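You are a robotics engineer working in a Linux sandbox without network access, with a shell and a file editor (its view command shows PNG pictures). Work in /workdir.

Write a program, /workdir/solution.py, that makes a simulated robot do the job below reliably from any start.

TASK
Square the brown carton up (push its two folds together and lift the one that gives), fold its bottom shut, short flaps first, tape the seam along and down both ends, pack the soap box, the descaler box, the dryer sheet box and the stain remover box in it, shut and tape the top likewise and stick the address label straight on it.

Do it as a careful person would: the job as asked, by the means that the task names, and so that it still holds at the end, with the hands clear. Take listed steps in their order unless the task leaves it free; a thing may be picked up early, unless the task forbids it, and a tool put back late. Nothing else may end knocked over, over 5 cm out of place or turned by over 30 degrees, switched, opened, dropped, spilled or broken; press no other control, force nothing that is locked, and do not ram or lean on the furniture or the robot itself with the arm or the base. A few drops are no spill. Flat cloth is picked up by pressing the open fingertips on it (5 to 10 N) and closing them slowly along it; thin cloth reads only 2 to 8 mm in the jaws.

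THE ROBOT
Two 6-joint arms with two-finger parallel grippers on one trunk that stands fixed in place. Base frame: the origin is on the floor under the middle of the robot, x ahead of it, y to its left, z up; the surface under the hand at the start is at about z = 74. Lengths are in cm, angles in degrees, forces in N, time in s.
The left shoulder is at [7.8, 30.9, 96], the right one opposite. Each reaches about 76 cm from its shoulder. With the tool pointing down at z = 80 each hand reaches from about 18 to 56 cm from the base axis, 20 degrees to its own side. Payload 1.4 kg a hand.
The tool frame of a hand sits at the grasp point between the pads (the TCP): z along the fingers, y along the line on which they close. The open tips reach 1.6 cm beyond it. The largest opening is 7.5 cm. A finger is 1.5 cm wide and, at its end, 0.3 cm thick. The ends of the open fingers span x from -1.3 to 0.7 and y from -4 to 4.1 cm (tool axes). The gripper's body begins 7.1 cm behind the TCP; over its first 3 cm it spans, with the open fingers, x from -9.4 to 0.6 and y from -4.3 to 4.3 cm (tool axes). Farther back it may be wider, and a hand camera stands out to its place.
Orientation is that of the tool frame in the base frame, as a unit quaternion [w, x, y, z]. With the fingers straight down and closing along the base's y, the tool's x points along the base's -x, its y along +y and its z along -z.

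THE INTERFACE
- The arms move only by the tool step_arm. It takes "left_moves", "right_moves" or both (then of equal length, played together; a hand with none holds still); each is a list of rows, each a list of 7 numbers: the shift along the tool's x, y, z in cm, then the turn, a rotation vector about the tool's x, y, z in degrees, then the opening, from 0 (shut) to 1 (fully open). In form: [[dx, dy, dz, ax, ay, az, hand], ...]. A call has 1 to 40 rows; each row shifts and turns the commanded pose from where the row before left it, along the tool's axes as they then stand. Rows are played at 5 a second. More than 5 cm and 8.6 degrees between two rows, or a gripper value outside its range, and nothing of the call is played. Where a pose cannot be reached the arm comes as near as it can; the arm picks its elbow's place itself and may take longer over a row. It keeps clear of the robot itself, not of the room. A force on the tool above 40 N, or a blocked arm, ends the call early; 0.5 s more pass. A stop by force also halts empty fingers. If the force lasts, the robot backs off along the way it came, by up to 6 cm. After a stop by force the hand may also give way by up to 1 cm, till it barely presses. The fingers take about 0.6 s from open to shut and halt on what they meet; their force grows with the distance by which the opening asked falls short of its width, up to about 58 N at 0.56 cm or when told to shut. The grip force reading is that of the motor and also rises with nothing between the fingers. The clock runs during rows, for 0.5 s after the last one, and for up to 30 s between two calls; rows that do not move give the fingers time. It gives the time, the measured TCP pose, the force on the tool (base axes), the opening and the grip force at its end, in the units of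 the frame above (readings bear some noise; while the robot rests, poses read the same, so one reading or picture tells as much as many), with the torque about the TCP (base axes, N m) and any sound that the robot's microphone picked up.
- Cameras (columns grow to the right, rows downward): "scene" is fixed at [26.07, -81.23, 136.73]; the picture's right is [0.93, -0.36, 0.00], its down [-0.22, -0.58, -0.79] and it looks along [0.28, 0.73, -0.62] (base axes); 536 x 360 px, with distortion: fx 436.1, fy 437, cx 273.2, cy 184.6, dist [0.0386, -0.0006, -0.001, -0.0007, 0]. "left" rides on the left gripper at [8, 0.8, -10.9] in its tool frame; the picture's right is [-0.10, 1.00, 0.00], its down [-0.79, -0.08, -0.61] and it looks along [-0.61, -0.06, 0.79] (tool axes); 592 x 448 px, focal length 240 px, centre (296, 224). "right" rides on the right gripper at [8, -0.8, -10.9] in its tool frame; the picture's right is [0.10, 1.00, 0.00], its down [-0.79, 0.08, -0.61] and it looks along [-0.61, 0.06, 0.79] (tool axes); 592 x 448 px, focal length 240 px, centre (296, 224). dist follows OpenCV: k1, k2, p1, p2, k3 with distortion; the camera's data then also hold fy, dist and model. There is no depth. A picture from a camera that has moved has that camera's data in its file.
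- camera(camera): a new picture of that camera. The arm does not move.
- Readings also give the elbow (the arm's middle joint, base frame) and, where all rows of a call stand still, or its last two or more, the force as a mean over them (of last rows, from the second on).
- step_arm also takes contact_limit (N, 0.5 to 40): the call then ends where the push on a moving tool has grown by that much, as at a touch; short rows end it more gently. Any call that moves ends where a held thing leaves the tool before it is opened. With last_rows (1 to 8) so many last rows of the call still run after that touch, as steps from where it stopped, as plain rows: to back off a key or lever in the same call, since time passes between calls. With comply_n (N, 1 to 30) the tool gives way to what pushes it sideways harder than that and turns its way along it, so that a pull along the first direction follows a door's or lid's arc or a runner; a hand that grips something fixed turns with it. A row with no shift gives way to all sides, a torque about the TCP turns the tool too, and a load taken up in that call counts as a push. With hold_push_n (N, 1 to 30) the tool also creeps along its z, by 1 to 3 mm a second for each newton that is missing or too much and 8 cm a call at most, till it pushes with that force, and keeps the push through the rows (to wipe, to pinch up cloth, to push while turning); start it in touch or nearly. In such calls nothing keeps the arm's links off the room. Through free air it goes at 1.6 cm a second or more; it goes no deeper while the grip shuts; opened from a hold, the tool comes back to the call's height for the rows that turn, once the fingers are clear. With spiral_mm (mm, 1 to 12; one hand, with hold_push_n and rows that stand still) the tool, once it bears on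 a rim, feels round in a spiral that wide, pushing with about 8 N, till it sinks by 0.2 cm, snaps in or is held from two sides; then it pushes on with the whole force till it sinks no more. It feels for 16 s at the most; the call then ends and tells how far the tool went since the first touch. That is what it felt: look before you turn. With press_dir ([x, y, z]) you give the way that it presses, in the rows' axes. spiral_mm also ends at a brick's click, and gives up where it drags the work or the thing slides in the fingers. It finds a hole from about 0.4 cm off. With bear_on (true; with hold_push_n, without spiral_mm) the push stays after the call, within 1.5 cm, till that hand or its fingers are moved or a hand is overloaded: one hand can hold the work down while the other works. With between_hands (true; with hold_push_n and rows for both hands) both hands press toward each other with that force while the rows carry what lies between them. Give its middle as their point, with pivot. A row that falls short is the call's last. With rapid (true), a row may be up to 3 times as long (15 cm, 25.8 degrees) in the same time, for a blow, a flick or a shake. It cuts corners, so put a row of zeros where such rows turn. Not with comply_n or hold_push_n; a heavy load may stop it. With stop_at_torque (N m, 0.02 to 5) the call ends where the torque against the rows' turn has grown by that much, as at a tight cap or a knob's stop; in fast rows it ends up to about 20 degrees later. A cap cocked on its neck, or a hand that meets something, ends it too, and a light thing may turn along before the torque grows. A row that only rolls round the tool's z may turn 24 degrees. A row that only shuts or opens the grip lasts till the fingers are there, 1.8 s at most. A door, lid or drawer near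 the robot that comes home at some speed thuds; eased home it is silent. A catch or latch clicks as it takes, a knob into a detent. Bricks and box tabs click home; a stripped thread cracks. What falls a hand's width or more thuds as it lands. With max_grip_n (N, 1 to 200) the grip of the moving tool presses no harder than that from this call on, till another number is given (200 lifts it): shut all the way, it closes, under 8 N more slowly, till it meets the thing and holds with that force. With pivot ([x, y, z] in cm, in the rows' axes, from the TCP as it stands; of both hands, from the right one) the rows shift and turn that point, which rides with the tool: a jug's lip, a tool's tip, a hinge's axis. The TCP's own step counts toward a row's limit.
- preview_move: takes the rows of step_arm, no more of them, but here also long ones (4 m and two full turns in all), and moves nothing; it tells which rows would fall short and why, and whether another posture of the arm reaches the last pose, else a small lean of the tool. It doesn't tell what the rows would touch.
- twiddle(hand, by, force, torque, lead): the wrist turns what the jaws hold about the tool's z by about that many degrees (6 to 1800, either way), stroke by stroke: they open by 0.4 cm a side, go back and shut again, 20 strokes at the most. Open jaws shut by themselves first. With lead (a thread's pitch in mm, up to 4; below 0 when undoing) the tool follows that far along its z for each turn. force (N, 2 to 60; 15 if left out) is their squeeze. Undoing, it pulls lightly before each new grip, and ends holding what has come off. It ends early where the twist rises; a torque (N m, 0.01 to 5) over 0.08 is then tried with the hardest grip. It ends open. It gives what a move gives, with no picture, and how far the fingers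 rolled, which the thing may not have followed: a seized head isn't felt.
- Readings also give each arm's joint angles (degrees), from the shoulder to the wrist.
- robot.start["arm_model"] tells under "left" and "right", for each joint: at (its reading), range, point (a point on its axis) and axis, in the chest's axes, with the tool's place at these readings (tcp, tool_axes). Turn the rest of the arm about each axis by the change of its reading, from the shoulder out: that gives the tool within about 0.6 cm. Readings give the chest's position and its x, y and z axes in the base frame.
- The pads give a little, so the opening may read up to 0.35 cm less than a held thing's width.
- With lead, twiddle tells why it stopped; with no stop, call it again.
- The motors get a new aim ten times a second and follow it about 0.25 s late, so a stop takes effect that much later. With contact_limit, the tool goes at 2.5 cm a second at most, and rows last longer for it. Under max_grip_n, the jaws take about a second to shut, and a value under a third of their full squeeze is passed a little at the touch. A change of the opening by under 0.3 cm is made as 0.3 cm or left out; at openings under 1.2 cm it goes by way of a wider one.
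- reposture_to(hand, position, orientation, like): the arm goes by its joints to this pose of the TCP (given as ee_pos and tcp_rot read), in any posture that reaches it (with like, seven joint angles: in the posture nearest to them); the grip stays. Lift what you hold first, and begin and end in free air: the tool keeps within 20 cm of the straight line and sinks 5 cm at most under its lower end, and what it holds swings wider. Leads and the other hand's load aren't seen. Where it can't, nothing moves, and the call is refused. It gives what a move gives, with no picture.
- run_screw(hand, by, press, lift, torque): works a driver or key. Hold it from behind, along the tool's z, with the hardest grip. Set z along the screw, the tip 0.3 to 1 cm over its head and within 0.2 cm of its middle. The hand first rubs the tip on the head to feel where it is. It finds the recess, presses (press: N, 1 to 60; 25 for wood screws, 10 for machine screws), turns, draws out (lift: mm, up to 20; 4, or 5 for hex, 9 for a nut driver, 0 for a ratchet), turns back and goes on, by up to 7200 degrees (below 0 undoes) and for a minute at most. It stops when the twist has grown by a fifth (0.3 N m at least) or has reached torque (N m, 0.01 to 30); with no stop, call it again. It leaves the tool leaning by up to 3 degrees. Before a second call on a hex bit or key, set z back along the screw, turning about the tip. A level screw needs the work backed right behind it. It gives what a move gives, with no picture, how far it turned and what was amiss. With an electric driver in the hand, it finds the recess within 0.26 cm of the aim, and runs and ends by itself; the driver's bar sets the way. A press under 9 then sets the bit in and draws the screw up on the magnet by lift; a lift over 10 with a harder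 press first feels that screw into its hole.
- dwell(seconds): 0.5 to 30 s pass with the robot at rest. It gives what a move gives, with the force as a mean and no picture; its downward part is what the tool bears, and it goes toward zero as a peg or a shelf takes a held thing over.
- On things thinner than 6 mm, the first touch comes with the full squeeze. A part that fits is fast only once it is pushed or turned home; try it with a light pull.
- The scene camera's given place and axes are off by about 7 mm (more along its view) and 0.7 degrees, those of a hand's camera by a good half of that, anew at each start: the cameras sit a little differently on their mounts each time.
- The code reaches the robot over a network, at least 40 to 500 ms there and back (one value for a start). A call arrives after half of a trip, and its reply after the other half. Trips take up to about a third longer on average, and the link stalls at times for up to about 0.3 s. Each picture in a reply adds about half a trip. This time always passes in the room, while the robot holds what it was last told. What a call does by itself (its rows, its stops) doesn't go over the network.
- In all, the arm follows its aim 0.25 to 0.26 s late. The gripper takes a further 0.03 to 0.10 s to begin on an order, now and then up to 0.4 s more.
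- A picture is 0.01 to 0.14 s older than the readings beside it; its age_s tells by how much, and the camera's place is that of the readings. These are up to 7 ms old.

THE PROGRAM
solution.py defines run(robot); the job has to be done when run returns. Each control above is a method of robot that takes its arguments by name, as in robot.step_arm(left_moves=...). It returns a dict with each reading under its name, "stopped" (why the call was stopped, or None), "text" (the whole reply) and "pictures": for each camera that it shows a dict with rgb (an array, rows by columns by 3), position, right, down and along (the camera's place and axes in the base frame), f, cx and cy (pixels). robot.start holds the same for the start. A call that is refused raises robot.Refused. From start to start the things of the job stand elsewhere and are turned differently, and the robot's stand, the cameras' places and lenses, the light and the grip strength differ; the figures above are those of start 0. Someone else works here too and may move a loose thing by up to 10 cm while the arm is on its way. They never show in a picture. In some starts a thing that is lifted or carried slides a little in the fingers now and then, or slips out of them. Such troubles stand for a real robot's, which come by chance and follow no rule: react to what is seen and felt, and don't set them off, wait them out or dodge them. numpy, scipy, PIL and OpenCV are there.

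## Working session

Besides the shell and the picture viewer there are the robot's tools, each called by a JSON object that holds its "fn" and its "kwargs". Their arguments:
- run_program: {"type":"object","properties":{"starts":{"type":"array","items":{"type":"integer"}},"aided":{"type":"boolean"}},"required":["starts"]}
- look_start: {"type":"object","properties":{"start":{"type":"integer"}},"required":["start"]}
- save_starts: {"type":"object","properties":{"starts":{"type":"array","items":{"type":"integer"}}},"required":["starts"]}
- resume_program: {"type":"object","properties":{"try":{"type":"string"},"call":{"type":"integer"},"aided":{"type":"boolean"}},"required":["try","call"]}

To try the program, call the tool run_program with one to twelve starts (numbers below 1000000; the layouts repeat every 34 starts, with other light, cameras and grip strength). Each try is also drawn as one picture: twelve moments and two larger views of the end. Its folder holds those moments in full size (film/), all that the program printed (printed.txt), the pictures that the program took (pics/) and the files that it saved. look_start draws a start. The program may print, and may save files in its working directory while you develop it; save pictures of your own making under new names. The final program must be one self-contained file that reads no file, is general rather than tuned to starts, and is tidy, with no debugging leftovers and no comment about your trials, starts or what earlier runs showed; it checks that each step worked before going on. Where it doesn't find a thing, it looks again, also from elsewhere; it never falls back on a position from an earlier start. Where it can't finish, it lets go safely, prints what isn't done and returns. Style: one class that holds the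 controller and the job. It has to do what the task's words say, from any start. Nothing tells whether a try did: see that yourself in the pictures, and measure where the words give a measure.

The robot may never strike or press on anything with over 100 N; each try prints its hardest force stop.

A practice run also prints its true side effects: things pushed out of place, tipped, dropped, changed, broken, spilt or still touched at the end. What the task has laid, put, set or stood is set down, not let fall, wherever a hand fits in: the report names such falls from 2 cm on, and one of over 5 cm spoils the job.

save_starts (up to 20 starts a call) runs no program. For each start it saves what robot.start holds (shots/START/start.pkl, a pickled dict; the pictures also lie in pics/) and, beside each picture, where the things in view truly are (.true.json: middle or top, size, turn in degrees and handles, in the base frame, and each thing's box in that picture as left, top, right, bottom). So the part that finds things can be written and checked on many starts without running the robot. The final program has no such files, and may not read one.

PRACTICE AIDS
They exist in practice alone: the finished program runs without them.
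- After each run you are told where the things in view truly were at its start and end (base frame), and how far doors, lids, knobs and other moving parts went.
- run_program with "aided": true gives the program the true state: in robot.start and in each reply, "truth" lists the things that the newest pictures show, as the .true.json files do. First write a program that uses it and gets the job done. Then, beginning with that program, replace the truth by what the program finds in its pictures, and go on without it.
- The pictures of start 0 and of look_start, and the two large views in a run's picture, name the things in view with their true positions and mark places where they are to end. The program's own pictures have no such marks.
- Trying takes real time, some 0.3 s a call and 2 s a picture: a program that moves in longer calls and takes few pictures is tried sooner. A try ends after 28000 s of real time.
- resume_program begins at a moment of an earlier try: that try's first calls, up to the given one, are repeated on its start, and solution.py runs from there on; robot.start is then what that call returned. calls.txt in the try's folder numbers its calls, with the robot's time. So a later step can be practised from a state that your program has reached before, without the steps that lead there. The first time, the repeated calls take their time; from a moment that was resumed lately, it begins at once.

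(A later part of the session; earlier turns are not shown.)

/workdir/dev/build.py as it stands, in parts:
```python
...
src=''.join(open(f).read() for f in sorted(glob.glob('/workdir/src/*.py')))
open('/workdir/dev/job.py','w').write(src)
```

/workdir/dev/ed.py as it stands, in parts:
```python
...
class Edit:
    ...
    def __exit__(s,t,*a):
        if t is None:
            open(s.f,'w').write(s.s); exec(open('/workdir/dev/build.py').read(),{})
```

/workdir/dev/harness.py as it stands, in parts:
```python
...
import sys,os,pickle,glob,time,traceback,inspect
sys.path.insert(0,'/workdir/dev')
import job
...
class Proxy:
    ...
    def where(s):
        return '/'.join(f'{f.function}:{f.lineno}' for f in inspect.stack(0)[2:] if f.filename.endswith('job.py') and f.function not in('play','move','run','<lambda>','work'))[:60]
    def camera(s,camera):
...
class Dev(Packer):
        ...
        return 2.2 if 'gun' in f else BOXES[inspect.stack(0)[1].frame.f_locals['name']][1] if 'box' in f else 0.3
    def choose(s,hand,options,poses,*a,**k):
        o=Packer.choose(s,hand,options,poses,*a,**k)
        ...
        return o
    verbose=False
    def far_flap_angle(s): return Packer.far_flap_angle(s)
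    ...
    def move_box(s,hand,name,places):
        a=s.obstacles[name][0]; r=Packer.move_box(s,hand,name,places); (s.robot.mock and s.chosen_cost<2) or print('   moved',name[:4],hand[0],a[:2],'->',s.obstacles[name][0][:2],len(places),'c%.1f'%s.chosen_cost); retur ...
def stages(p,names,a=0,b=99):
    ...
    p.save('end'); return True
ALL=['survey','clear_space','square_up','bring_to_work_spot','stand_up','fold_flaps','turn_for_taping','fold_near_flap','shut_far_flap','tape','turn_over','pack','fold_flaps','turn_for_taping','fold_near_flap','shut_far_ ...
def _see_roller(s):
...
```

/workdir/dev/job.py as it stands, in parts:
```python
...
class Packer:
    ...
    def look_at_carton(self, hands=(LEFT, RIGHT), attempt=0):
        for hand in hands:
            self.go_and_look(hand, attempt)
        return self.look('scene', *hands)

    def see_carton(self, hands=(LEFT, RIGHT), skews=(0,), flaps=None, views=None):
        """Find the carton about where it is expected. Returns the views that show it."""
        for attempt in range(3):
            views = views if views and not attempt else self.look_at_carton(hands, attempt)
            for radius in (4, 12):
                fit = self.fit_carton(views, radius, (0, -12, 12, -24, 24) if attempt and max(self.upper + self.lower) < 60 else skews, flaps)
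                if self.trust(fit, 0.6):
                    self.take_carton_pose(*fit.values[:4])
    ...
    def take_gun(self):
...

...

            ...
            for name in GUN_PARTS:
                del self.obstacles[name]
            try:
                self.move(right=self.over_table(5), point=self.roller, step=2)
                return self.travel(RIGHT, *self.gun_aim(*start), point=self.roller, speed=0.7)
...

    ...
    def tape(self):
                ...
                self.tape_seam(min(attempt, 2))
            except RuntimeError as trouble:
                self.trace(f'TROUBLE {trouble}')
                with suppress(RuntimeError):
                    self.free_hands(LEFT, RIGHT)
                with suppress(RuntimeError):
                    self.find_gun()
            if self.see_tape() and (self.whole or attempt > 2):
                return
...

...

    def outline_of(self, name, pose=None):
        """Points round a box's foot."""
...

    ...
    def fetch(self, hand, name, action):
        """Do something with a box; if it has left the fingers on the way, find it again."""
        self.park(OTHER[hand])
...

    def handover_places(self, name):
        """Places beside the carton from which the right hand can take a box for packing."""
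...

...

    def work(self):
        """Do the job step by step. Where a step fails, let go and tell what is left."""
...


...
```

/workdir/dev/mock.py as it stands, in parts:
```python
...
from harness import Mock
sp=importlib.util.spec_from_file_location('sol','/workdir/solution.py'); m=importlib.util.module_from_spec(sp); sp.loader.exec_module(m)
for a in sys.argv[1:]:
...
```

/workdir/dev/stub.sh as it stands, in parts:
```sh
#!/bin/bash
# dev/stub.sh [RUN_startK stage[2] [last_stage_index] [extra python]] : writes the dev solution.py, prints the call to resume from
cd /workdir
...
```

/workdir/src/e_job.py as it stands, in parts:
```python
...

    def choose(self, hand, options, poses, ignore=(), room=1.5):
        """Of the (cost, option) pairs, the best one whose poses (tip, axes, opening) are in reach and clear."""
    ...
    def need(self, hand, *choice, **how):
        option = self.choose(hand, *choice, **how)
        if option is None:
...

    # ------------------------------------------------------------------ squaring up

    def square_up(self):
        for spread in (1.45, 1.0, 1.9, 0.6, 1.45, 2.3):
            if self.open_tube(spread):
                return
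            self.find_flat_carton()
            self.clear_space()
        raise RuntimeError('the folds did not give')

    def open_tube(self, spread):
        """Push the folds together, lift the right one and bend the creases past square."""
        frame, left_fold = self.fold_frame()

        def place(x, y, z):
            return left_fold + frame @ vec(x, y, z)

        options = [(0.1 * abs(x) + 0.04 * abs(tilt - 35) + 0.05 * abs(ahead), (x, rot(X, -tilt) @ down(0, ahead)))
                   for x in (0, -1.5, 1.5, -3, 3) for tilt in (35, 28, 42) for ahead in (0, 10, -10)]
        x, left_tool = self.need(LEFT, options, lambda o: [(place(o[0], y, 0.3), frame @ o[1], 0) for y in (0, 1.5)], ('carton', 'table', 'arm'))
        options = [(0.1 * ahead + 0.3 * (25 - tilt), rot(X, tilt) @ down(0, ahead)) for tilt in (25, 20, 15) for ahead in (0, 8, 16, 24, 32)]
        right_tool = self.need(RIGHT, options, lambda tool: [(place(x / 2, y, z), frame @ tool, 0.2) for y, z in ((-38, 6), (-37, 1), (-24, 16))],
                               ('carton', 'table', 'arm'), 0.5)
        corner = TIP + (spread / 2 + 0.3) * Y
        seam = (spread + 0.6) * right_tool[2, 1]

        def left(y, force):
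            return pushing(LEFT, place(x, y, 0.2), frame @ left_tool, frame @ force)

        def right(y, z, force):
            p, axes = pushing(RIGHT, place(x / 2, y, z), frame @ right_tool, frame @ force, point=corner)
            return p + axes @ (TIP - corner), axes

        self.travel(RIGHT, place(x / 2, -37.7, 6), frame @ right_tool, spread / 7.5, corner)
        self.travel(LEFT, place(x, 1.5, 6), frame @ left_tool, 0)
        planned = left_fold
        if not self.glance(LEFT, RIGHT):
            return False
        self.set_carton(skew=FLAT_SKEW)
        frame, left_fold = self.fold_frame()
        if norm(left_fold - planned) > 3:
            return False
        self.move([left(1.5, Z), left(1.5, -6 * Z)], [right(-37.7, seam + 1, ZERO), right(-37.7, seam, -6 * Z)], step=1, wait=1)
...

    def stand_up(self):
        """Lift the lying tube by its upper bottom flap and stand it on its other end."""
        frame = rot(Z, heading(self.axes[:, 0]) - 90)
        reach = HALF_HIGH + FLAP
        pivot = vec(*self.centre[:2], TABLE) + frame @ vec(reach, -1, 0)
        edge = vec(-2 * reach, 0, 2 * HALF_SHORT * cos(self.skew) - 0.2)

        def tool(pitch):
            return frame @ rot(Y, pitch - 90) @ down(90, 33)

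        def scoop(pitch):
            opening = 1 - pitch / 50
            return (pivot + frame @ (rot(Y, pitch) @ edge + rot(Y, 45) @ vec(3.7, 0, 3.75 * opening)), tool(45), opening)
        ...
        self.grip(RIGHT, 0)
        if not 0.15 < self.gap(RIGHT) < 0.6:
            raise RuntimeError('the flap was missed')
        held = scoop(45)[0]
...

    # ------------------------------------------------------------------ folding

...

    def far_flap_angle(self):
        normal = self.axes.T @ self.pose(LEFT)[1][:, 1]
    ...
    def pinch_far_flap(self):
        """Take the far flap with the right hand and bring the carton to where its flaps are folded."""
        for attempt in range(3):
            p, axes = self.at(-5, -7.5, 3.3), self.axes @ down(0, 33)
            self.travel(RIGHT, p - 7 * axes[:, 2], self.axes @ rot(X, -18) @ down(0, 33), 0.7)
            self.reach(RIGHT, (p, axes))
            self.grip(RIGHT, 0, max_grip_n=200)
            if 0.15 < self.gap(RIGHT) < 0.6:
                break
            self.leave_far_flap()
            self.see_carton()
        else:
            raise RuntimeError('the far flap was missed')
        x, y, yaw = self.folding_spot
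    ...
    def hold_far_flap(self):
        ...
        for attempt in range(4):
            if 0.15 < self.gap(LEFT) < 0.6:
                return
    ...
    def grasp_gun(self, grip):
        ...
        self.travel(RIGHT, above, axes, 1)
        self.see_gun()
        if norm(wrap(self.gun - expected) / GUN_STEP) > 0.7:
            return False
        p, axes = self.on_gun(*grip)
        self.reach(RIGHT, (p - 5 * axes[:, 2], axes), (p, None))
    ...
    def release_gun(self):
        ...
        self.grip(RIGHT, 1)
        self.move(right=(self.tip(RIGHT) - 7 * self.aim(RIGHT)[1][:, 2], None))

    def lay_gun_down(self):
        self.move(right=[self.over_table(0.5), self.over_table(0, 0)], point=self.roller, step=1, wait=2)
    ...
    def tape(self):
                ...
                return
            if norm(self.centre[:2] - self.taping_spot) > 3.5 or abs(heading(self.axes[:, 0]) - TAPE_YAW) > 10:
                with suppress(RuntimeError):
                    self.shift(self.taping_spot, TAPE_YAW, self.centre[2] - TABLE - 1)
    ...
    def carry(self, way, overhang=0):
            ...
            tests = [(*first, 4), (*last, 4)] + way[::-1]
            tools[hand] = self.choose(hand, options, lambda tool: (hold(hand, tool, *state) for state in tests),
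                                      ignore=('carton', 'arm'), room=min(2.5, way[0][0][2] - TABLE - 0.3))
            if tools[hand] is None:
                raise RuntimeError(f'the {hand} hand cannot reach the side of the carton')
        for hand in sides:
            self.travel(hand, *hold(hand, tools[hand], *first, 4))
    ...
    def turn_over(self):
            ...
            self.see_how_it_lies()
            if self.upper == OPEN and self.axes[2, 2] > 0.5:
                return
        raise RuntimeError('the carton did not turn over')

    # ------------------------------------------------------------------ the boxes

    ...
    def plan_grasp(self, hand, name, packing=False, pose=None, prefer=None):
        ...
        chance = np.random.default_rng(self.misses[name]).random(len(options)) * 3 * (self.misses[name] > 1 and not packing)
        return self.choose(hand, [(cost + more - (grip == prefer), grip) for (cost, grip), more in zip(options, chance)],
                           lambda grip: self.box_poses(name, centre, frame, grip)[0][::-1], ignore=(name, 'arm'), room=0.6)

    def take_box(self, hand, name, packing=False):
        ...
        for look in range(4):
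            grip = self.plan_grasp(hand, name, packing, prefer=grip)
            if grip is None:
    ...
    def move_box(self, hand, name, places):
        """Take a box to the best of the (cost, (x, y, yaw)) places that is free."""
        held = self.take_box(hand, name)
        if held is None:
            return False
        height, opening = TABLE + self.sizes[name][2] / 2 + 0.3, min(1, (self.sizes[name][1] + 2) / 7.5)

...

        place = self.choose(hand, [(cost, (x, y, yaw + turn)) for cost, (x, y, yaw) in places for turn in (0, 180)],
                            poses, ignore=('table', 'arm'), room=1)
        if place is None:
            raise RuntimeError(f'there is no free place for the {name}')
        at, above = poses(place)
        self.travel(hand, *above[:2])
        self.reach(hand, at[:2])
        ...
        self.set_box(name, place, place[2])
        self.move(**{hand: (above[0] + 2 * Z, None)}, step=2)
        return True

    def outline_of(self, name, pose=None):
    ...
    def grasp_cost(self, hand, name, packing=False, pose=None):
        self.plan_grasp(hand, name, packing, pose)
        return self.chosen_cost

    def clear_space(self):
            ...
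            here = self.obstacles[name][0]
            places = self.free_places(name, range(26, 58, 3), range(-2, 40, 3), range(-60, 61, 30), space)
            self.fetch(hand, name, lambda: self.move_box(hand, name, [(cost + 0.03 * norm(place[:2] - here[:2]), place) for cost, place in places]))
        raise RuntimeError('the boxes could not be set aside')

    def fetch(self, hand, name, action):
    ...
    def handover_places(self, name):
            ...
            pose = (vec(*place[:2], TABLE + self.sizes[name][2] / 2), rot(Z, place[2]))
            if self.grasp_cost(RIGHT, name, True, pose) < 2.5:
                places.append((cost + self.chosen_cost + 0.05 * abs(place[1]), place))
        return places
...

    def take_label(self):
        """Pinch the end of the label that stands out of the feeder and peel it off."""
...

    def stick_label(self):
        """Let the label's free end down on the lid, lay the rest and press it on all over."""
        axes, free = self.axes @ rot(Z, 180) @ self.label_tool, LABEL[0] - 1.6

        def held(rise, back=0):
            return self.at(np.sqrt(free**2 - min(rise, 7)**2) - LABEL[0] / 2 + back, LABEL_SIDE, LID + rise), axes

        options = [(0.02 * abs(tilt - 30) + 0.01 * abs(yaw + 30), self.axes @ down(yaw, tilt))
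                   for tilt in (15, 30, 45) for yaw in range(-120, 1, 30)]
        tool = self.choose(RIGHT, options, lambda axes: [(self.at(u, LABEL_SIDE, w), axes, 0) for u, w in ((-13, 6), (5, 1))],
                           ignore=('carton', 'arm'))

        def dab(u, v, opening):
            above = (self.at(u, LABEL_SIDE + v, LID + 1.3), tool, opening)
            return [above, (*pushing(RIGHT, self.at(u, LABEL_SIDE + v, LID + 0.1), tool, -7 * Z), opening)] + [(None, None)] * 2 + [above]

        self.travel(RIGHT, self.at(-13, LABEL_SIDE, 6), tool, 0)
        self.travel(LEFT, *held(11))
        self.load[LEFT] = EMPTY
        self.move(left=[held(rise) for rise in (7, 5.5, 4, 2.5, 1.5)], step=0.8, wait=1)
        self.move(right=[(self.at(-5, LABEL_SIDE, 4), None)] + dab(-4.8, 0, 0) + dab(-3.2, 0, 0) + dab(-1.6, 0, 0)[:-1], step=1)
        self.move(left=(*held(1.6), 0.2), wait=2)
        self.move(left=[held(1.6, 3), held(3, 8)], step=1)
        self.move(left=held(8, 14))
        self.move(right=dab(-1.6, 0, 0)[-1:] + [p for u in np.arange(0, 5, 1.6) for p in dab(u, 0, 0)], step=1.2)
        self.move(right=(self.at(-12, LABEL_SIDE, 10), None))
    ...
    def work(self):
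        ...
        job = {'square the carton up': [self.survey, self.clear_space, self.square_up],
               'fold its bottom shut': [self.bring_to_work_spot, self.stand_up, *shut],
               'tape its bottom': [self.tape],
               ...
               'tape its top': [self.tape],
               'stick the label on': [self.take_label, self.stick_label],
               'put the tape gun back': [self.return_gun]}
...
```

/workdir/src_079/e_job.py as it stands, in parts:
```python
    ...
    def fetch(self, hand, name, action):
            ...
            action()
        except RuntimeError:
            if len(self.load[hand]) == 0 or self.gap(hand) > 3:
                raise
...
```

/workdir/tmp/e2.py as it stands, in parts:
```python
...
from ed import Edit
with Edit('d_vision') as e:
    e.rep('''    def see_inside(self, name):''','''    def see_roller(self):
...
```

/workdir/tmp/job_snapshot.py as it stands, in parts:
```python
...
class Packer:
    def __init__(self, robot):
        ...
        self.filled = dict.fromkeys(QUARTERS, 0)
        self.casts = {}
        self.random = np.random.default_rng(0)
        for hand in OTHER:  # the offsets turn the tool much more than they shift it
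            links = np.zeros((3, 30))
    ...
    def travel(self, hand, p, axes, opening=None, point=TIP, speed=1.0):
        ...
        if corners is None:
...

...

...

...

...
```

```bash
cd /workdir && cp -r src src_085 && cat > tmp/e1.py <<'Q'
import sys; sys.path.insert(0,'/workdir/dev')
from ed import Edit
with Edit('e_job') as e:
    e.between('    def choose(self, hand, options, poses','    # ------------------------------------------------------------------ squaring up',
'''    def rate(self, hand, options, poses, ignore=(), room=1.5):
        """Of the (cost, option) pairs, the best one, counting how well its poses (tip, axes, opening) are in reach and clear."""
        best_cost, best = np.inf, None
        for cost, option in sorted(options, key=lambda pair: pair[0]):
            trouble = 0
            for p, axes, opening in poses(option):
                q, margin = self.posture(hand, p, axes)
                gap = self.clearance(hand, q, opening, ignore) if margin > 2 else -np.inf
                trouble = max(trouble, 0.015 * max(0, 18 - margin)**2 + 3 * max(0, room - gap)**2)
                if cost + trouble >= best_cost:
                    break
            else:
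                best_cost, best = cost + trouble, option
        return best_cost, best

    def choose(self, hand, *choice, **how):
        option = self.rate(hand, *choice, **how)[1]
        if option is None:
            raise RuntimeError(f'the place is out of the {hand} hand\\'s reach')
        return option

''')
    e.between('    def square_up(self):','        corner = TIP + (spread / 2 + 0.3) * Y',
'''    def square_up(self):
        for spread in (1.45, 1.0, 1.9, 0.6, 1.45, 2.3):
            for attempt in range(3):
                if self.plan_squaring()[0] < 8 + 4 * attempt or not self.slide_flat_carton():
                    break
                self.clear_space()
            if self.open_tube(spread):
                return
            self.find_flat_carton()
            self.clear_space()
        raise RuntimeError('the folds did not give')

    def plan_squaring(self):
        """How awkward the folds are to reach; where along the left one to push and with what axes; the right hand's axes."""
        frame, fold = self.fold_frame()
        options = [(0.1 * abs(x) + 0.04 * abs(tilt - 35) + 0.05 * abs(ahead), (x, rot(X, -tilt) @ down(0, ahead)))
                   for x in (0, -1.5, 1.5, -3, 3) for tilt in (35, 28, 42) for ahead in (0, 10, -10)]
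        left = self.rate(LEFT, options, lambda o: [(fold + frame @ vec(o[0], y, 0.3), frame @ o[1], 0) for y in (0, 1.5)], ('carton', 'table', 'arm'))
        x = left[1][0] / 2 if left[1] else 0
        options = [(0.1 * ahead + 0.3 * (25 - tilt), rot(X, tilt) @ down(0, ahead)) for tilt in (25, 20, 15) for ahead in (0, 8, 16, 24, 32)]
        right = self.rate(RIGHT, options, lambda tool: [(fold + frame @ vec(x, y, z), frame @ tool, 0.2) for y, z in ((-38, 6), (-37, 1), (-24, 16))],
                          ('carton', 'table', 'arm'), 0.5)
        return left[0] + right[0], left[1], right[1]

    def slide_flat_carton(self):
        """Drag the flat carton under both hands' fingertips to where its folds are easier to reach. False if there is no such place."""
        start = vec(*self.centre[:2], heading(self.axes[:, 0]))
        others = [box for name, box in self.obstacles.items() if name != 'carton']
        sheet = vec(*product(np.linspace(-18, 18, 13), np.linspace(-12.4, 12.4, 9), [0]))

        def place(pose, points):
            return vec(*pose[:2], TABLE + 1) + points @ rot(Z, pose[2]).T

        def cost(goal):
            if min(box_distance(place(start + (goal - start) * t, sheet), *others).min() - t for t in (0.3, 0.6, 1)) < 0:
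                return np.inf
            self.take_carton_pose(*goal, FLAT_SKEW)
            return self.plan_squaring()[0] + 0.25 * norm((goal - start) * vec(1, 1, 0.2)) + max(0, self.table_edge + 14 - goal[0])

        goals = [start + step for step in product((0, -3, -6, -9), (0, -3, 3, -6, 6), vec(0, 0.5, 1) * (FOLD_YAW - start[2]))]
        goal = min(goals, key=cost)
        self.take_carton_pose(*start, FLAT_SKEW)
        if goal is goals[0]:
            return False
        grips = {}
        for hand, side in ((LEFT, 1), (RIGHT, -1)):
            options = [(0.3 * (15 - u) + 0.2 * v + 0.04 * tilt, (vec(side * u, v, 0), down(heading(self.centre - MOUNT[hand]), tilt)))
                       for u in (15, 12, 9) for v in (0, 3, 8) for tilt in (10, 25, 40)]
            grips[hand] = self.choose(hand, options, lambda o: [(place(pose, o[0]), o[1], 0) for pose in (start, goal)], ('carton', 'table', 'arm'))
            self.travel(hand, place(start, grips[hand][0]) + 5 * Z, grips[hand][1], 0)

        def pressed(hand, t, force):
            point, axes = grips[hand]
            pull = place(goal, point) - place(start, point)
            return pushing(hand, place(start + (goal - start) * t, point), axes, force * (0.4 * (t > 0) * pull / max(norm(pull), 2) - Z))

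        self.move(**{hand: [pressed(hand, t, force) for t, force in ((0, 0), (0, 7), (0.1, 7), (0.5, 7), (1, 7))] for hand in OTHER}, step=0.8, wait=2)
        self.move(**{hand: [(self.tip(hand) + rise * Z, grips[hand][1]) for rise in (0, 6)] for hand in OTHER}, step=1.5)
        self.find_flat_carton(self.look_at_carton())
        return True

    def open_tube(self, spread):
        """Push the folds together, lift the right one and bend the creases past square."""
        frame, left_fold = self.fold_frame()
        cost, left_grip, right_tool = self.plan_squaring()
        if cost > 30:
            raise RuntimeError('the folds are out of reach')
        x, left_tool = left_grip

        def place(x, y, z):
            return left_fold + frame @ vec(x, y, z)

''')
    # need -> choose; the old choose -> rate
    e.rep('''            tools[hand] = self.choose(hand, options, lambda tool: (hold(hand, tool, *state) for state in tests),
                                      ignore=('carton', 'arm'), room=min(2.5, way[0][0][2] - TABLE - 0.3))
            if tools[hand] is None:
                raise RuntimeError(f'the {hand} hand cannot reach the side of the carton')
''','''            tools[hand] = self.choose(hand, options, lambda tool: (hold(hand, tool, *state) for state in tests),
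                                      ignore=('carton', 'arm'), room=min(2.5, way[0][0][2] - TABLE - 0.3))
''')
    e.rep('''        return self.choose(hand, [(cost + more - (grip == prefer), grip) for (cost, grip), more in zip(options, chance)],
                           lambda grip:''','''        return self.rate(hand, [(cost + more - (grip == prefer), grip) for (cost, grip), more in zip(options, chance)],
                         lambda grip:''')
    e.rep("grip = self.plan_grasp(hand, name, packing, prefer=grip)","grip = self.plan_grasp(hand, name, packing, prefer=grip)[1]")
    e.rep('''        self.plan_grasp(hand, name, packing, pose)
        return self.chosen_cost
''','''        return self.plan_grasp(hand, name, packing, pose)[0]
''')
    e.rep('''            if self.grasp_cost(RIGHT, name, True, pose) < 2.5:
                places.append((cost + self.chosen_cost + 0.05 * abs(place[1]), place))''','''            if (more := self.grasp_cost(RIGHT, name, True, pose)) < 2.5:
                places.append((cost + more + 0.05 * abs(place[1]), place))''')
    e.rep('''        """Take a box to the best of the (cost, (x, y, yaw)) places that is free."""
        held = self.take_box(hand, name)
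        if held is None:
            return False
''','''        """Take a box to the best of the (cost, (x, y, yaw)) places that the hand reaches, or else put it back."""
        held = self.take_box(hand, name)
        if held is None:
            return
        axes = self.aim(hand)[1]
        here = (*(self.tip(hand) + axes @ held[0])[:2], heading(axes @ held[1][:, 0]))
''')
    e.rep('''        place = self.choose(hand, [(cost, (x, y, yaw + turn)) for cost, (x, y, yaw) in places for turn in (0, 180)],
                            poses, ignore=('table', 'arm'), room=1)
        if place is None:
            raise RuntimeError(f'there is no free place for the {name}')
        at, above = poses(place)
''','''        options = [(cost, (x, y, yaw + turn)) for cost, (x, y, yaw) in places for turn in (0, 180)]
        cost, place = self.rate(hand, options, poses, ignore=('table', 'arm'), room=1)
        if cost > 30:
            place = here
            self.misses[name] += 2
        at, above = poses(place)
''')
    e.rep('''        self.move(**{hand: (above[0] + 2 * Z, None)}, step=2)
        return True
''','''        self.move(**{hand: (above[0] + 2 * Z, None)}, step=2)
''')
    e.rep('''            places = self.free_places(name, range(26, 58, 3), range(-2, 40, 3), range(-60, 61, 30), space)
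''','''            places = self.free_places(name, range(26, 58, 3), range(-2, 40, 3), range(-60, 61, 30), space)
            if hand == RIGHT:  # failing these, a place from which the left hand can take it on
                places += [(cost + 6, place) for cost, place in self.free_places(name, range(26, 58, 3), range(-8, 12, 3), range(-60, 91, 30))]
''')
    e.rep('''        self.move(right=(self.tip(RIGHT) - 7 * self.aim(RIGHT)[1][:, 2], None))

    def lay_gun_down''','''        self.move(right=(self.tip(RIGHT) + 7 * Z, None))

    def lay_gun_down''')
    e.rep('''        self.see_gun()
        if norm(wrap(self.gun - expected)''','''        self.see_gun()
        if not self.gun_moved:
            self.gun_home = self.gun
        if norm(wrap(self.gun - expected)''')
    e.rep('''        self.grip(RIGHT, 0, max_grip_n=200)
        self.held_gun = grip[1].T''','''        self.grip(RIGHT, 0, max_grip_n=200)
        self.gun_moved, self.held_gun = True, grip[1].T''')
    # standing up
    e.rep('''    def stand_up(self):
        """Lift the lying tube by its upper bottom flap and stand it on its other end."""
''','''    def stand_up(self):
        for attempt in range(4):
            self.bring_to_work_spot()
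            self.lift_by_flap()
            self.see_how_it_lies()
            if self.axes[2, 2] > 0.5:
                return
        raise RuntimeError('the carton did not stand up')

    def lift_by_flap(self):
        """Lift the lying tube by its upper bottom flap and stand it on its other end."""
''')
    e.between('''        if not 0.15 < self.gap(RIGHT) < 0.6:
            raise RuntimeError('the flap was missed')''','''    # ------------------------------------------------------------------ folding''',
'''        held, caught = scoop(45)[0], self.pinches(RIGHT)
        self.set_carton(vec(self.folding_spot[0], -13, TABLE + reach), rot(Z, FOLD_YAW))
        end = self.at(CREASES[1] * sin(self.skew) - 1, -7.5, 4)
        way = [(held + vec(-3, 0, 2), tool(53)), (end + vec(-2, 0, 3.5), tool(75)), (end + 1.2 * Z, self.axes @ rot(X, -4) @ down(0, 33))]
        if caught and self.move(right=way, step=1.5, turn=4, wait=1):
            self.move(right=(end, None), step=1, wait=1)
            self.leave_far_flap()
        else:
            self.grip(RIGHT, 0.6)
            self.move(right=(self.tip(RIGHT) + vec(-7, 0, 7), None), step=2)

''')
    e.rep('if 0.15 < self.gap(RIGHT) < 0.6:','if self.pinches(RIGHT):',2)
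    e.rep('if 0.15 < self.gap(LEFT) < 0.6:','if self.pinches(LEFT):')
    e.rep('''    def far_flap_angle(self):''','''    def pinches(self, hand):
        return 0.15 < self.gap(hand) < 0.6

    def far_flap_angle(self):''')
    e.rep("'fold its bottom shut': [self.bring_to_work_spot, self.stand_up, *shut]","'fold its bottom shut': [self.stand_up, *shut]")
    # turning over
    e.rep('''            if self.upper == OPEN and self.axes[2, 2] > 0.5:
                return
''','''            if self.upper == OPEN and self.axes[2, 2] > 0.5:
                if self.strayed(self.spot, FOLD_YAW, 5):
                    self.shift(self.spot, FOLD_YAW, 8)
                return
''')
    e.rep('''            if norm(self.centre[:2] - self.taping_spot) > 3.5 or abs(heading(self.axes[:, 0]) - TAPE_YAW) > 10:
''','''            if self.strayed(self.taping_spot, TAPE_YAW, 3.5):
''')
    e.rep('''    def rate(self, hand, options''','''    def strayed(self, place, yaw, allowed):
        return norm(self.centre[:2] - place) > allowed or abs(heading(self.axes[:, 0]) - yaw) > 10

    def rate(self, hand, options''')
    s=e.s if hasattr(e,'s') else None
import re
p='/workdir/src/e_job.py'; t=open(p).read(); t=t.replace('self.need(','self.choose('); open(p,'w').write(t)
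with Edit('c_control') as e:
    e.rep('''        self.casts = {}
''','''        self.casts = {}
        self.gun_moved = False
''')
    e.between('''        corners = self.route(hand, goal, max(opening''','''        fine = np.vstack''','''        for attempt in range(3):
            corners = self.route(hand, goal, max(opening, self.command[hand][2])) if margin > -3 else None
            if corners is None:
                raise RuntimeError(f'the {hand} arm has no clear way to {np.round(p)}')
            if self.follow(hand, corners, opening, speed / (1 + attempt)):
                return
            self.move(**{hand: (self.tip(hand) + 5 * Z, None)}, step=1.5)
        raise RuntimeError(f'the {hand} arm was stopped on its way')

    def follow(self, hand, corners, opening, speed):
''')
    e.rep('''        if not self.move(**{hand: [(*pose, opening) for pose in zip(tcp, r)]}, step=4.9, turn=8.5, point=ZERO):
            raise RuntimeError(f'the {hand} arm was stopped on its way')''','''        return self.move(**{hand: [(*pose, opening) for pose in zip(tcp, r)]}, step=4.9, turn=8.5, point=ZERO)''')
with Edit('d_vision') as e:
    e.rep("pose = self.choose(hand, options, lambda pose: [(*pose, 1)], room=3)","pose = self.rate(hand, options, lambda pose: [(*pose, 1)], room=3)[1]")
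    e.between('''    def see_how_it_lies(self):''','''                self.take_carton_pose(*fit.values[:4])
                legs''','''    def see_how_it_lies(self):
        """Find the carton, which should stand but may lie; where one end is taped, the tape tells which end that is."""
        centre, frame, skew, taped = self.centre, self.axes, self.skew, self.lower == SHUT
        for attempt in range(3):
            views, results = self.look_at_carton(attempt=attempt), []
            for turn, pitch, ends in product((0, 60, -60) if attempt else (0,), (0, -90), ((OPEN, SHUT), (SHUT, OPEN)) if taped else [(OPEN, OPEN)]):
                self.set_carton(centre, rot(Z, turn) @ frame @ rot(X, pitch), skew, *ends)
                fit = self.fit_carton(views, 12 if attempt else 8, (0, -12, 12) if attempt and not taped else (0,))
''')
    e.rep('''                legs = self.tape_found(fit.views, 1 if self.upper == SHUT else -1)[0, 1:]''','''                legs = self.tape_found(fit.views, 1 if self.upper == SHUT else -1)[0, 1:] if taped else (0.5, 0.5)''')
    e.rep('''            if score > 0.75 and self.trust(fit, 0.6):
                return
        raise''','''            if score > 0.75 and self.trust(fit, 0.6):
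                return
            self.set_carton(centre, frame, skew, OPEN, SHUT if taped else OPEN)
        raise''')
    e.rep('''    def see_again(self''','''    def see_label_on_lid(self):
        """Whether the lid shows white where the label belongs."""
        views = self.see_carton()
        points = vec(*[self.at(u, LABEL_SIDE + v, LID) for u in range(-5, 6) for v in range(-3, 4)])
        white, seen = np.sum([[sample(np.float32(plane), project(view, points)).sum() for plane in (share(view, 'label') * view.open, view.open)]
                              for view in views], 0)
        self.trace(f'label white {white:.0f} of {seen:.0f}')
        return white > 0.3 * seen

    def see_again(self''')
with Edit('e_job') as e:
    e.between('''    def stick_label(self):''','''        def dab(u, v, opening):''','''    def stick_label(self):
        """Let the label's free end down on the lid, lay the rest and press it on all over."""
        free = LABEL[0] - 1.6

        def held(rise, back=0):
            return self.at(np.sqrt(free**2 - min(rise, 7)**2) - LABEL[0] / 2 + back, LABEL_SIDE, LID + rise), self.axes @ rot(Z, 180) @ self.label_tool

        options = [(0.02 * abs(tilt - 30) + 0.01 * abs(yaw + 30), self.axes @ down(yaw, tilt))
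                   for tilt in (15, 30, 45) for yaw in range(-120, 1, 30)]
        tool = self.choose(RIGHT, options, lambda axes: [(self.at(u, LABEL_SIDE, w), axes, 0) for u, w in ((-13, 6), (5, 1))],
                           ignore=('carton', 'arm'))

''')
    e.rep('''        def dab(u, v, opening):
            above = (self.at(u, LABEL_SIDE + v, LID + 1.3), tool, opening)
            return [above, (*pushing(RIGHT, self.at(u, LABEL_SIDE + v, LID + 0.1), tool, -7 * Z), opening)] + [(None, None)] * 2 + [above]
''','''        def dabs(*places):
            way = []
            for u in places:
                above = (self.at(u, LABEL_SIDE, LID + 1.3), tool)
                way += [above, pushing(RIGHT, self.at(u, LABEL_SIDE, LID + 0.1), tool, -7 * Z), (None, None), (None, None), above]
            return way
''')
    e.rep("dab(-4.8, 0, 0) + dab(-3.2, 0, 0) + dab(-1.6, 0, 0)[:-1]","dabs(-4.8, -3.2, -1.6)[:-1]")
    e.rep("dab(-1.6, 0, 0)[-1:] + [p for u in np.arange(0, 5, 1.6) for p in dab(u, 0, 0)]","dabs(-1.6)[-1:] + dabs(0, 1.6, 3.2, 4.8)")
    e.rep('''        self.travel(LEFT, *held(11))
        self.load[LEFT] = EMPTY
''','''        self.travel(LEFT, *held(11))
        self.load[LEFT] = EMPTY
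        expected = self.centre
        if self.glance(RIGHT) and norm(self.centre - expected) > 2:
            self.move(left=held(11), right=(self.at(-13, LABEL_SIDE, 6), None), step=2)
''')
    e.rep('''    def take_label(self):''','''    def label_carton(self):
        for attempt in range(3):
            self.take_label()
            with suppress(Lost):
                self.stick_label()
            if self.see_label_on_lid():
                return
            self.find_label()
        raise RuntimeError('the label is not on the lid')

    def take_label(self):''')
    e.rep("[self.take_label, self.stick_label]","[self.label_carton]")
Q
python tmp/e1.py && python - <<'Q'
p='/workdir/dev/harness.py'; t=open(p).read()
a=t.index("    def choose(s,hand,options,poses"); b=t.index("    verbose=False")
t=t[:a]+'''    def rate(s,hand,options,poses,*a,**k):
        c,o=Packer.rate(s,hand,options,poses,*a,**k); s.chosen_cost=c; fs=[f.function for f in inspect.stack(0)[1:4]]
        if not {'grasp_cost','cost','square_up'}&set(fs[:2]) and (s.verbose or c>4): print('   chose',*fs[:2],hand,'cost %.1f'%c,'base',[round(float(c),2) for c,x in options if x is o])
        return c,o
    def see_label_on_lid(s): return s.robot.mock or Packer.see_label_on_lid(s)
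    def slide_flat_carton(s):
        b=belief(s,'carton')
        if s.robot.mock:
            goal=[]; tk=s.take_carton_pose
            s.find_flat_carton=lambda v: tk(*inspect.stack(0)[1].frame.f_locals['goal'],FLAT_SKEW)
        r=Packer.slide_flat_carton(s); print('   slid',r,b,'->',belief(s,'carton'),'cost now %.1f'%s.plan_squaring()[0],'' if s.robot.mock else thing_truth(s.robot.T,'carton')); return r
    def pinches(s,h): return s.robot.mock or Packer.pinches(s,h)
'''+t[b:]
t=t.replace("'square_up','bring_to_work_spot','stand_up'","'square_up','bring_to_work_spot','stand_up'").replace("'take_label','stick_label','return_gun']","'label_carton','nothing','return_gun']")
t+="Dev.nothing=lambda s:None\n"
open(p,'w').write(t)
p='/workdir/dev/stub.sh'; t=open(p).read(); t=t.replace("'take_label','stick_label'","'label_carton','nothing'"); open(p,'w').write(t)
Q
export OMP_NUM_THREADS=1 OPENBLAS_NUM_THREADS=1; dev/stub.sh -; (python dev/mock.py 25 27 > tmp/m1.txt 2>&1 &  python dev/mock.py 6 26 > tmp/m2.txt 2>&1; wait); cat tmp/m1.txt tmp/m2.txt | grep -v "gun way" | cut -c1-170
```

```text
START 25
   edge 25 spot [ 41. -21.] gun [ 48.8 -58.7   8.4] flat [ 36.  -24.1  74.5] 103
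   chose move_box move_box right cost 8.3 base [8.06]
   moved stai r [ 60.5 -26.7] -> [50. -5.] 132 c8.3
#43 open_tube:1133/square_up:1035 L[31.8 -6.6 74.2] e14.1 F1 g0.30 R[ 40.1 -41.6  77. ] e12.9 F1 g0.30 !!right margin 3 [-19.1  56.1  80.2  85.1 -37.9 -35.6]
calls 469 rows 3771 cpu 41
START 27
   edge 30 spot [ 42. -21.] gun [ 58.4 -60.4  -1.8] flat [ 48.7 -29.6  74.5] 122
   slid True [ 48.7 -29.6 122.3] -> [ 45.7 -29.6  90. ] cost now 1.2 
   chose plan_grasp take_box right cost 5.0 base [5.04]
   chose plan_grasp take_box right cost 4.0 base [4.04]
calls 459 rows 3725 cpu 39
START 6
   edge 25 spot [ 41.  -17.2] gun [ 52.1 -36.7  26.5] flat [48.3 -9.3 74.5] 76
   slid True [48.3 -9.3 76.2] -> [42.3 -9.3 90. ] cost now 0.3 
   chose choose carry right cost 4.5 base [1.75]
calls 443 rows 3627 cpu 37
START 26
   edge 25 spot [ 41. -21.] gun [ 52.6 -54.2  12.1] flat [ 42.4 -24.   74.5] 90
   chose move_box move_box right cost 5.2 base [1.71]
#23 follow:628/travel:616/move_box:1871/fetch:1929/clear_space:1 R[41.2 25.4 83.1] e0.0 F0 g0.30 !!right margin 3 [57.2 72.6 27.8 39.6 -1.8 -2.2]
#26 move_box:1875/fetch:1929/clear_space:1922 R[41.1 25.2 85. ] e0.0 F0 g0.30 !!right margin 2 [57.2 71.  26.6 42.4 -1.8 -2.2]
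   moved stai r [ 63.4 -12.4] -> [41. 25.] 137 c5.2
calls 458 rows 3678 cpu 39
```

```bash
cd /workdir && cat > tmp/e2.py <<'Q'
import sys; sys.path.insert(0,'/workdir/dev')
from ed import Edit
with Edit('e_job') as e:
    e.rep("places += [(cost + 6, place)","places += [(cost + 3, place)")
    e.rep('''        """Take a box to the best of the (cost, (x, y, yaw)) places that the hand reaches, or else put it back."""''',
          '''        """Take a box to the best of the (cost, (x, y, yaw)) places that the hand reaches."""''')
    e.rep('''        axes = self.aim(hand)[1]
        here = (*(self.tip(hand) + axes @ held[0])[:2], heading(axes @ held[1][:, 0]))
''','')
    e.between('''        if cost > 30:
            place = here''','''    def outline_of''','''        if cost > 30:
            raise RuntimeError(f'there is no free place for the {name}')
        self.set_down(hand, name, *poses(place))
        self.set_box(name, place, place[2])

    def set_down(self, hand, name, at, above):
        self.travel(hand, *above[:2])
        self.reach(hand, at[:2])
        self.let_go(hand, name, 2)
        self.move(**{hand: (above[0] + 2 * Z, None)}, step=2)

''')
    e.rep('''        del self.obstacles[name]
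        self.load[hand] = np.array([[*(TIP + offset''','''        del self.obstacles[name]
        self.source = ((at[0] + 0.2 * Z, at[1]), above)
        self.load[hand] = np.array([[*(TIP + offset''')
    e.between('''        """Do something with a box; if it has left''','''    def handover_places''','''        """Do something with a box. If that fails, put the box back unless it has left the fingers, and find it again."""
        self.park(OTHER[hand])
        try:
            action()
        except RuntimeError as trouble:
            self.trace(f'TROUBLE {trouble}')
            if not isinstance(trouble, Lost):
                self.misses[name] += 1
            if len(self.load[hand]):
                with suppress(Lost):
                    self.set_down(hand, name, *self.source)
            self.grip(hand, 1)
            self.find_box(name)

''')
    e.rep('''                with suppress(RuntimeError):
                    self.free_hands(LEFT, RIGHT)
                with suppress(RuntimeError):
                    self.find_gun()
''','''                self.free_hands(RIGHT, LEFT)
                with suppress(RuntimeError):
                    self.find_gun()
''')
    e.between('''        for hand in hands:
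            if len(self.load[hand]) and hand == RIGHT''','''    def work(self)''','''        for hand in hands:
            with suppress(RuntimeError):
                if len(self.load[hand]) and hand == RIGHT and 'handle' not in self.obstacles:
                    if box_distance(self.tip(RIGHT, self.roller), self.obstacles['carton']) < 4:  # drawing away cuts the tape
                        self.move(right=(self.tip(RIGHT) + 9 * Z - 3 * self.axes[:, 0], self.pose(RIGHT)[1]), step=1)
                    self.put_gun_down()
                elif self.clearance(hand, self.joints(hand), self.command[hand][2], ('arm',)) < 1.5:
                    self.move(**{hand: (self.tip(hand), self.pose(hand)[1], max(0.4, self.command[hand][2]))}, wait=1)
                    self.move(**{hand: (self.tip(hand) + (6 * Z - 4 * self.pose(hand)[1][:, 2]) * (self.tip(hand)[2] < 100), None)}, step=2)

''')
    e.rep('''                with suppress(RuntimeError):
                    self.free_hands(LEFT, RIGHT)
                return''','''                self.free_hands(RIGHT, LEFT)
                return''')
p='/workdir/dev/harness.py'; t=open(p).read()
t=t.replace("print('   moved',name[:4],hand[0],a[:2],'->',s.obstacles[name][0][:2],len(places),'c%.1f'%s.chosen_cost); return r","print('   moved',name[:4],hand[0],a[:2],'->',s.obstacles[name][0][:2],len(places),'c%.1f'%s.chosen_cost); return r")
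t=t.replace("'work'))[:60]","'work','follow'))[:60]")
open(p,'w').write(t)
Q
python tmp/e2.py; cat > dev/final.py <<'Q'
"""build the self-contained solution.py from dev/job.py"""
import re,subprocess
subprocess.run(['python','/workdir/dev/build.py'],check=True)
t=''.join(l for l in open('/workdir/dev/job.py') if not re.match(r'\s*self\.trace\(',l))
t=re.sub(r'except RuntimeError as trouble:\n(?=\s+self\.free_hands)','except RuntimeError:\n',t)
assert 'trace' not in t
compile(t,'solution.py','exec'); open('/workdir/solution.py','w').write(t); print(len(t.split('\n')),'lines')
Q
export OMP_NUM_THREADS=1 OPENBLAS_NUM_THREADS=1; python dev/final.py; python -m pyflakes solution.py 2>&1 | head; dev/stub.sh -; (python dev/mock.py 25 > tmp/m1.txt 2>&1 &  python dev/mock.py 26 > tmp/m2.txt 2>&1; wait); cat tmp/m1.txt tmp/m2.txt | grep -v "gun way" | cut -c1-170
```

```text
2106 lines
python3.13: No module named pyflakes
START 25
   edge 25 spot [ 41. -21.] gun [ 48.8 -58.7   8.4] flat [ 36.  -24.1  74.5] 103
   chose move_box move_box right cost 5.3 base [5.06]
   moved stai r [ 60.5 -26.7] -> [50. -5.] 132 c5.3
#43 open_tube:1133/square_up:1035 L[31.8 -6.6 74.2] e14.1 F1 g0.30 R[ 40.1 -41.6  77. ] e12.9 F1 g0.30 !!right margin 3 [-19.1  56.1  80.2  85.1 -37.9 -35.6]
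calls 469 rows 3771 cpu 39
START 26
   edge 25 spot [ 41. -21.] gun [ 52.6 -54.2  12.1] flat [ 42.4 -24.   74.5] 90
   moved stai r [ 63.4 -12.4] -> [47.  1.] 137 c4.0
calls 467 rows 3695 cpu 41
```

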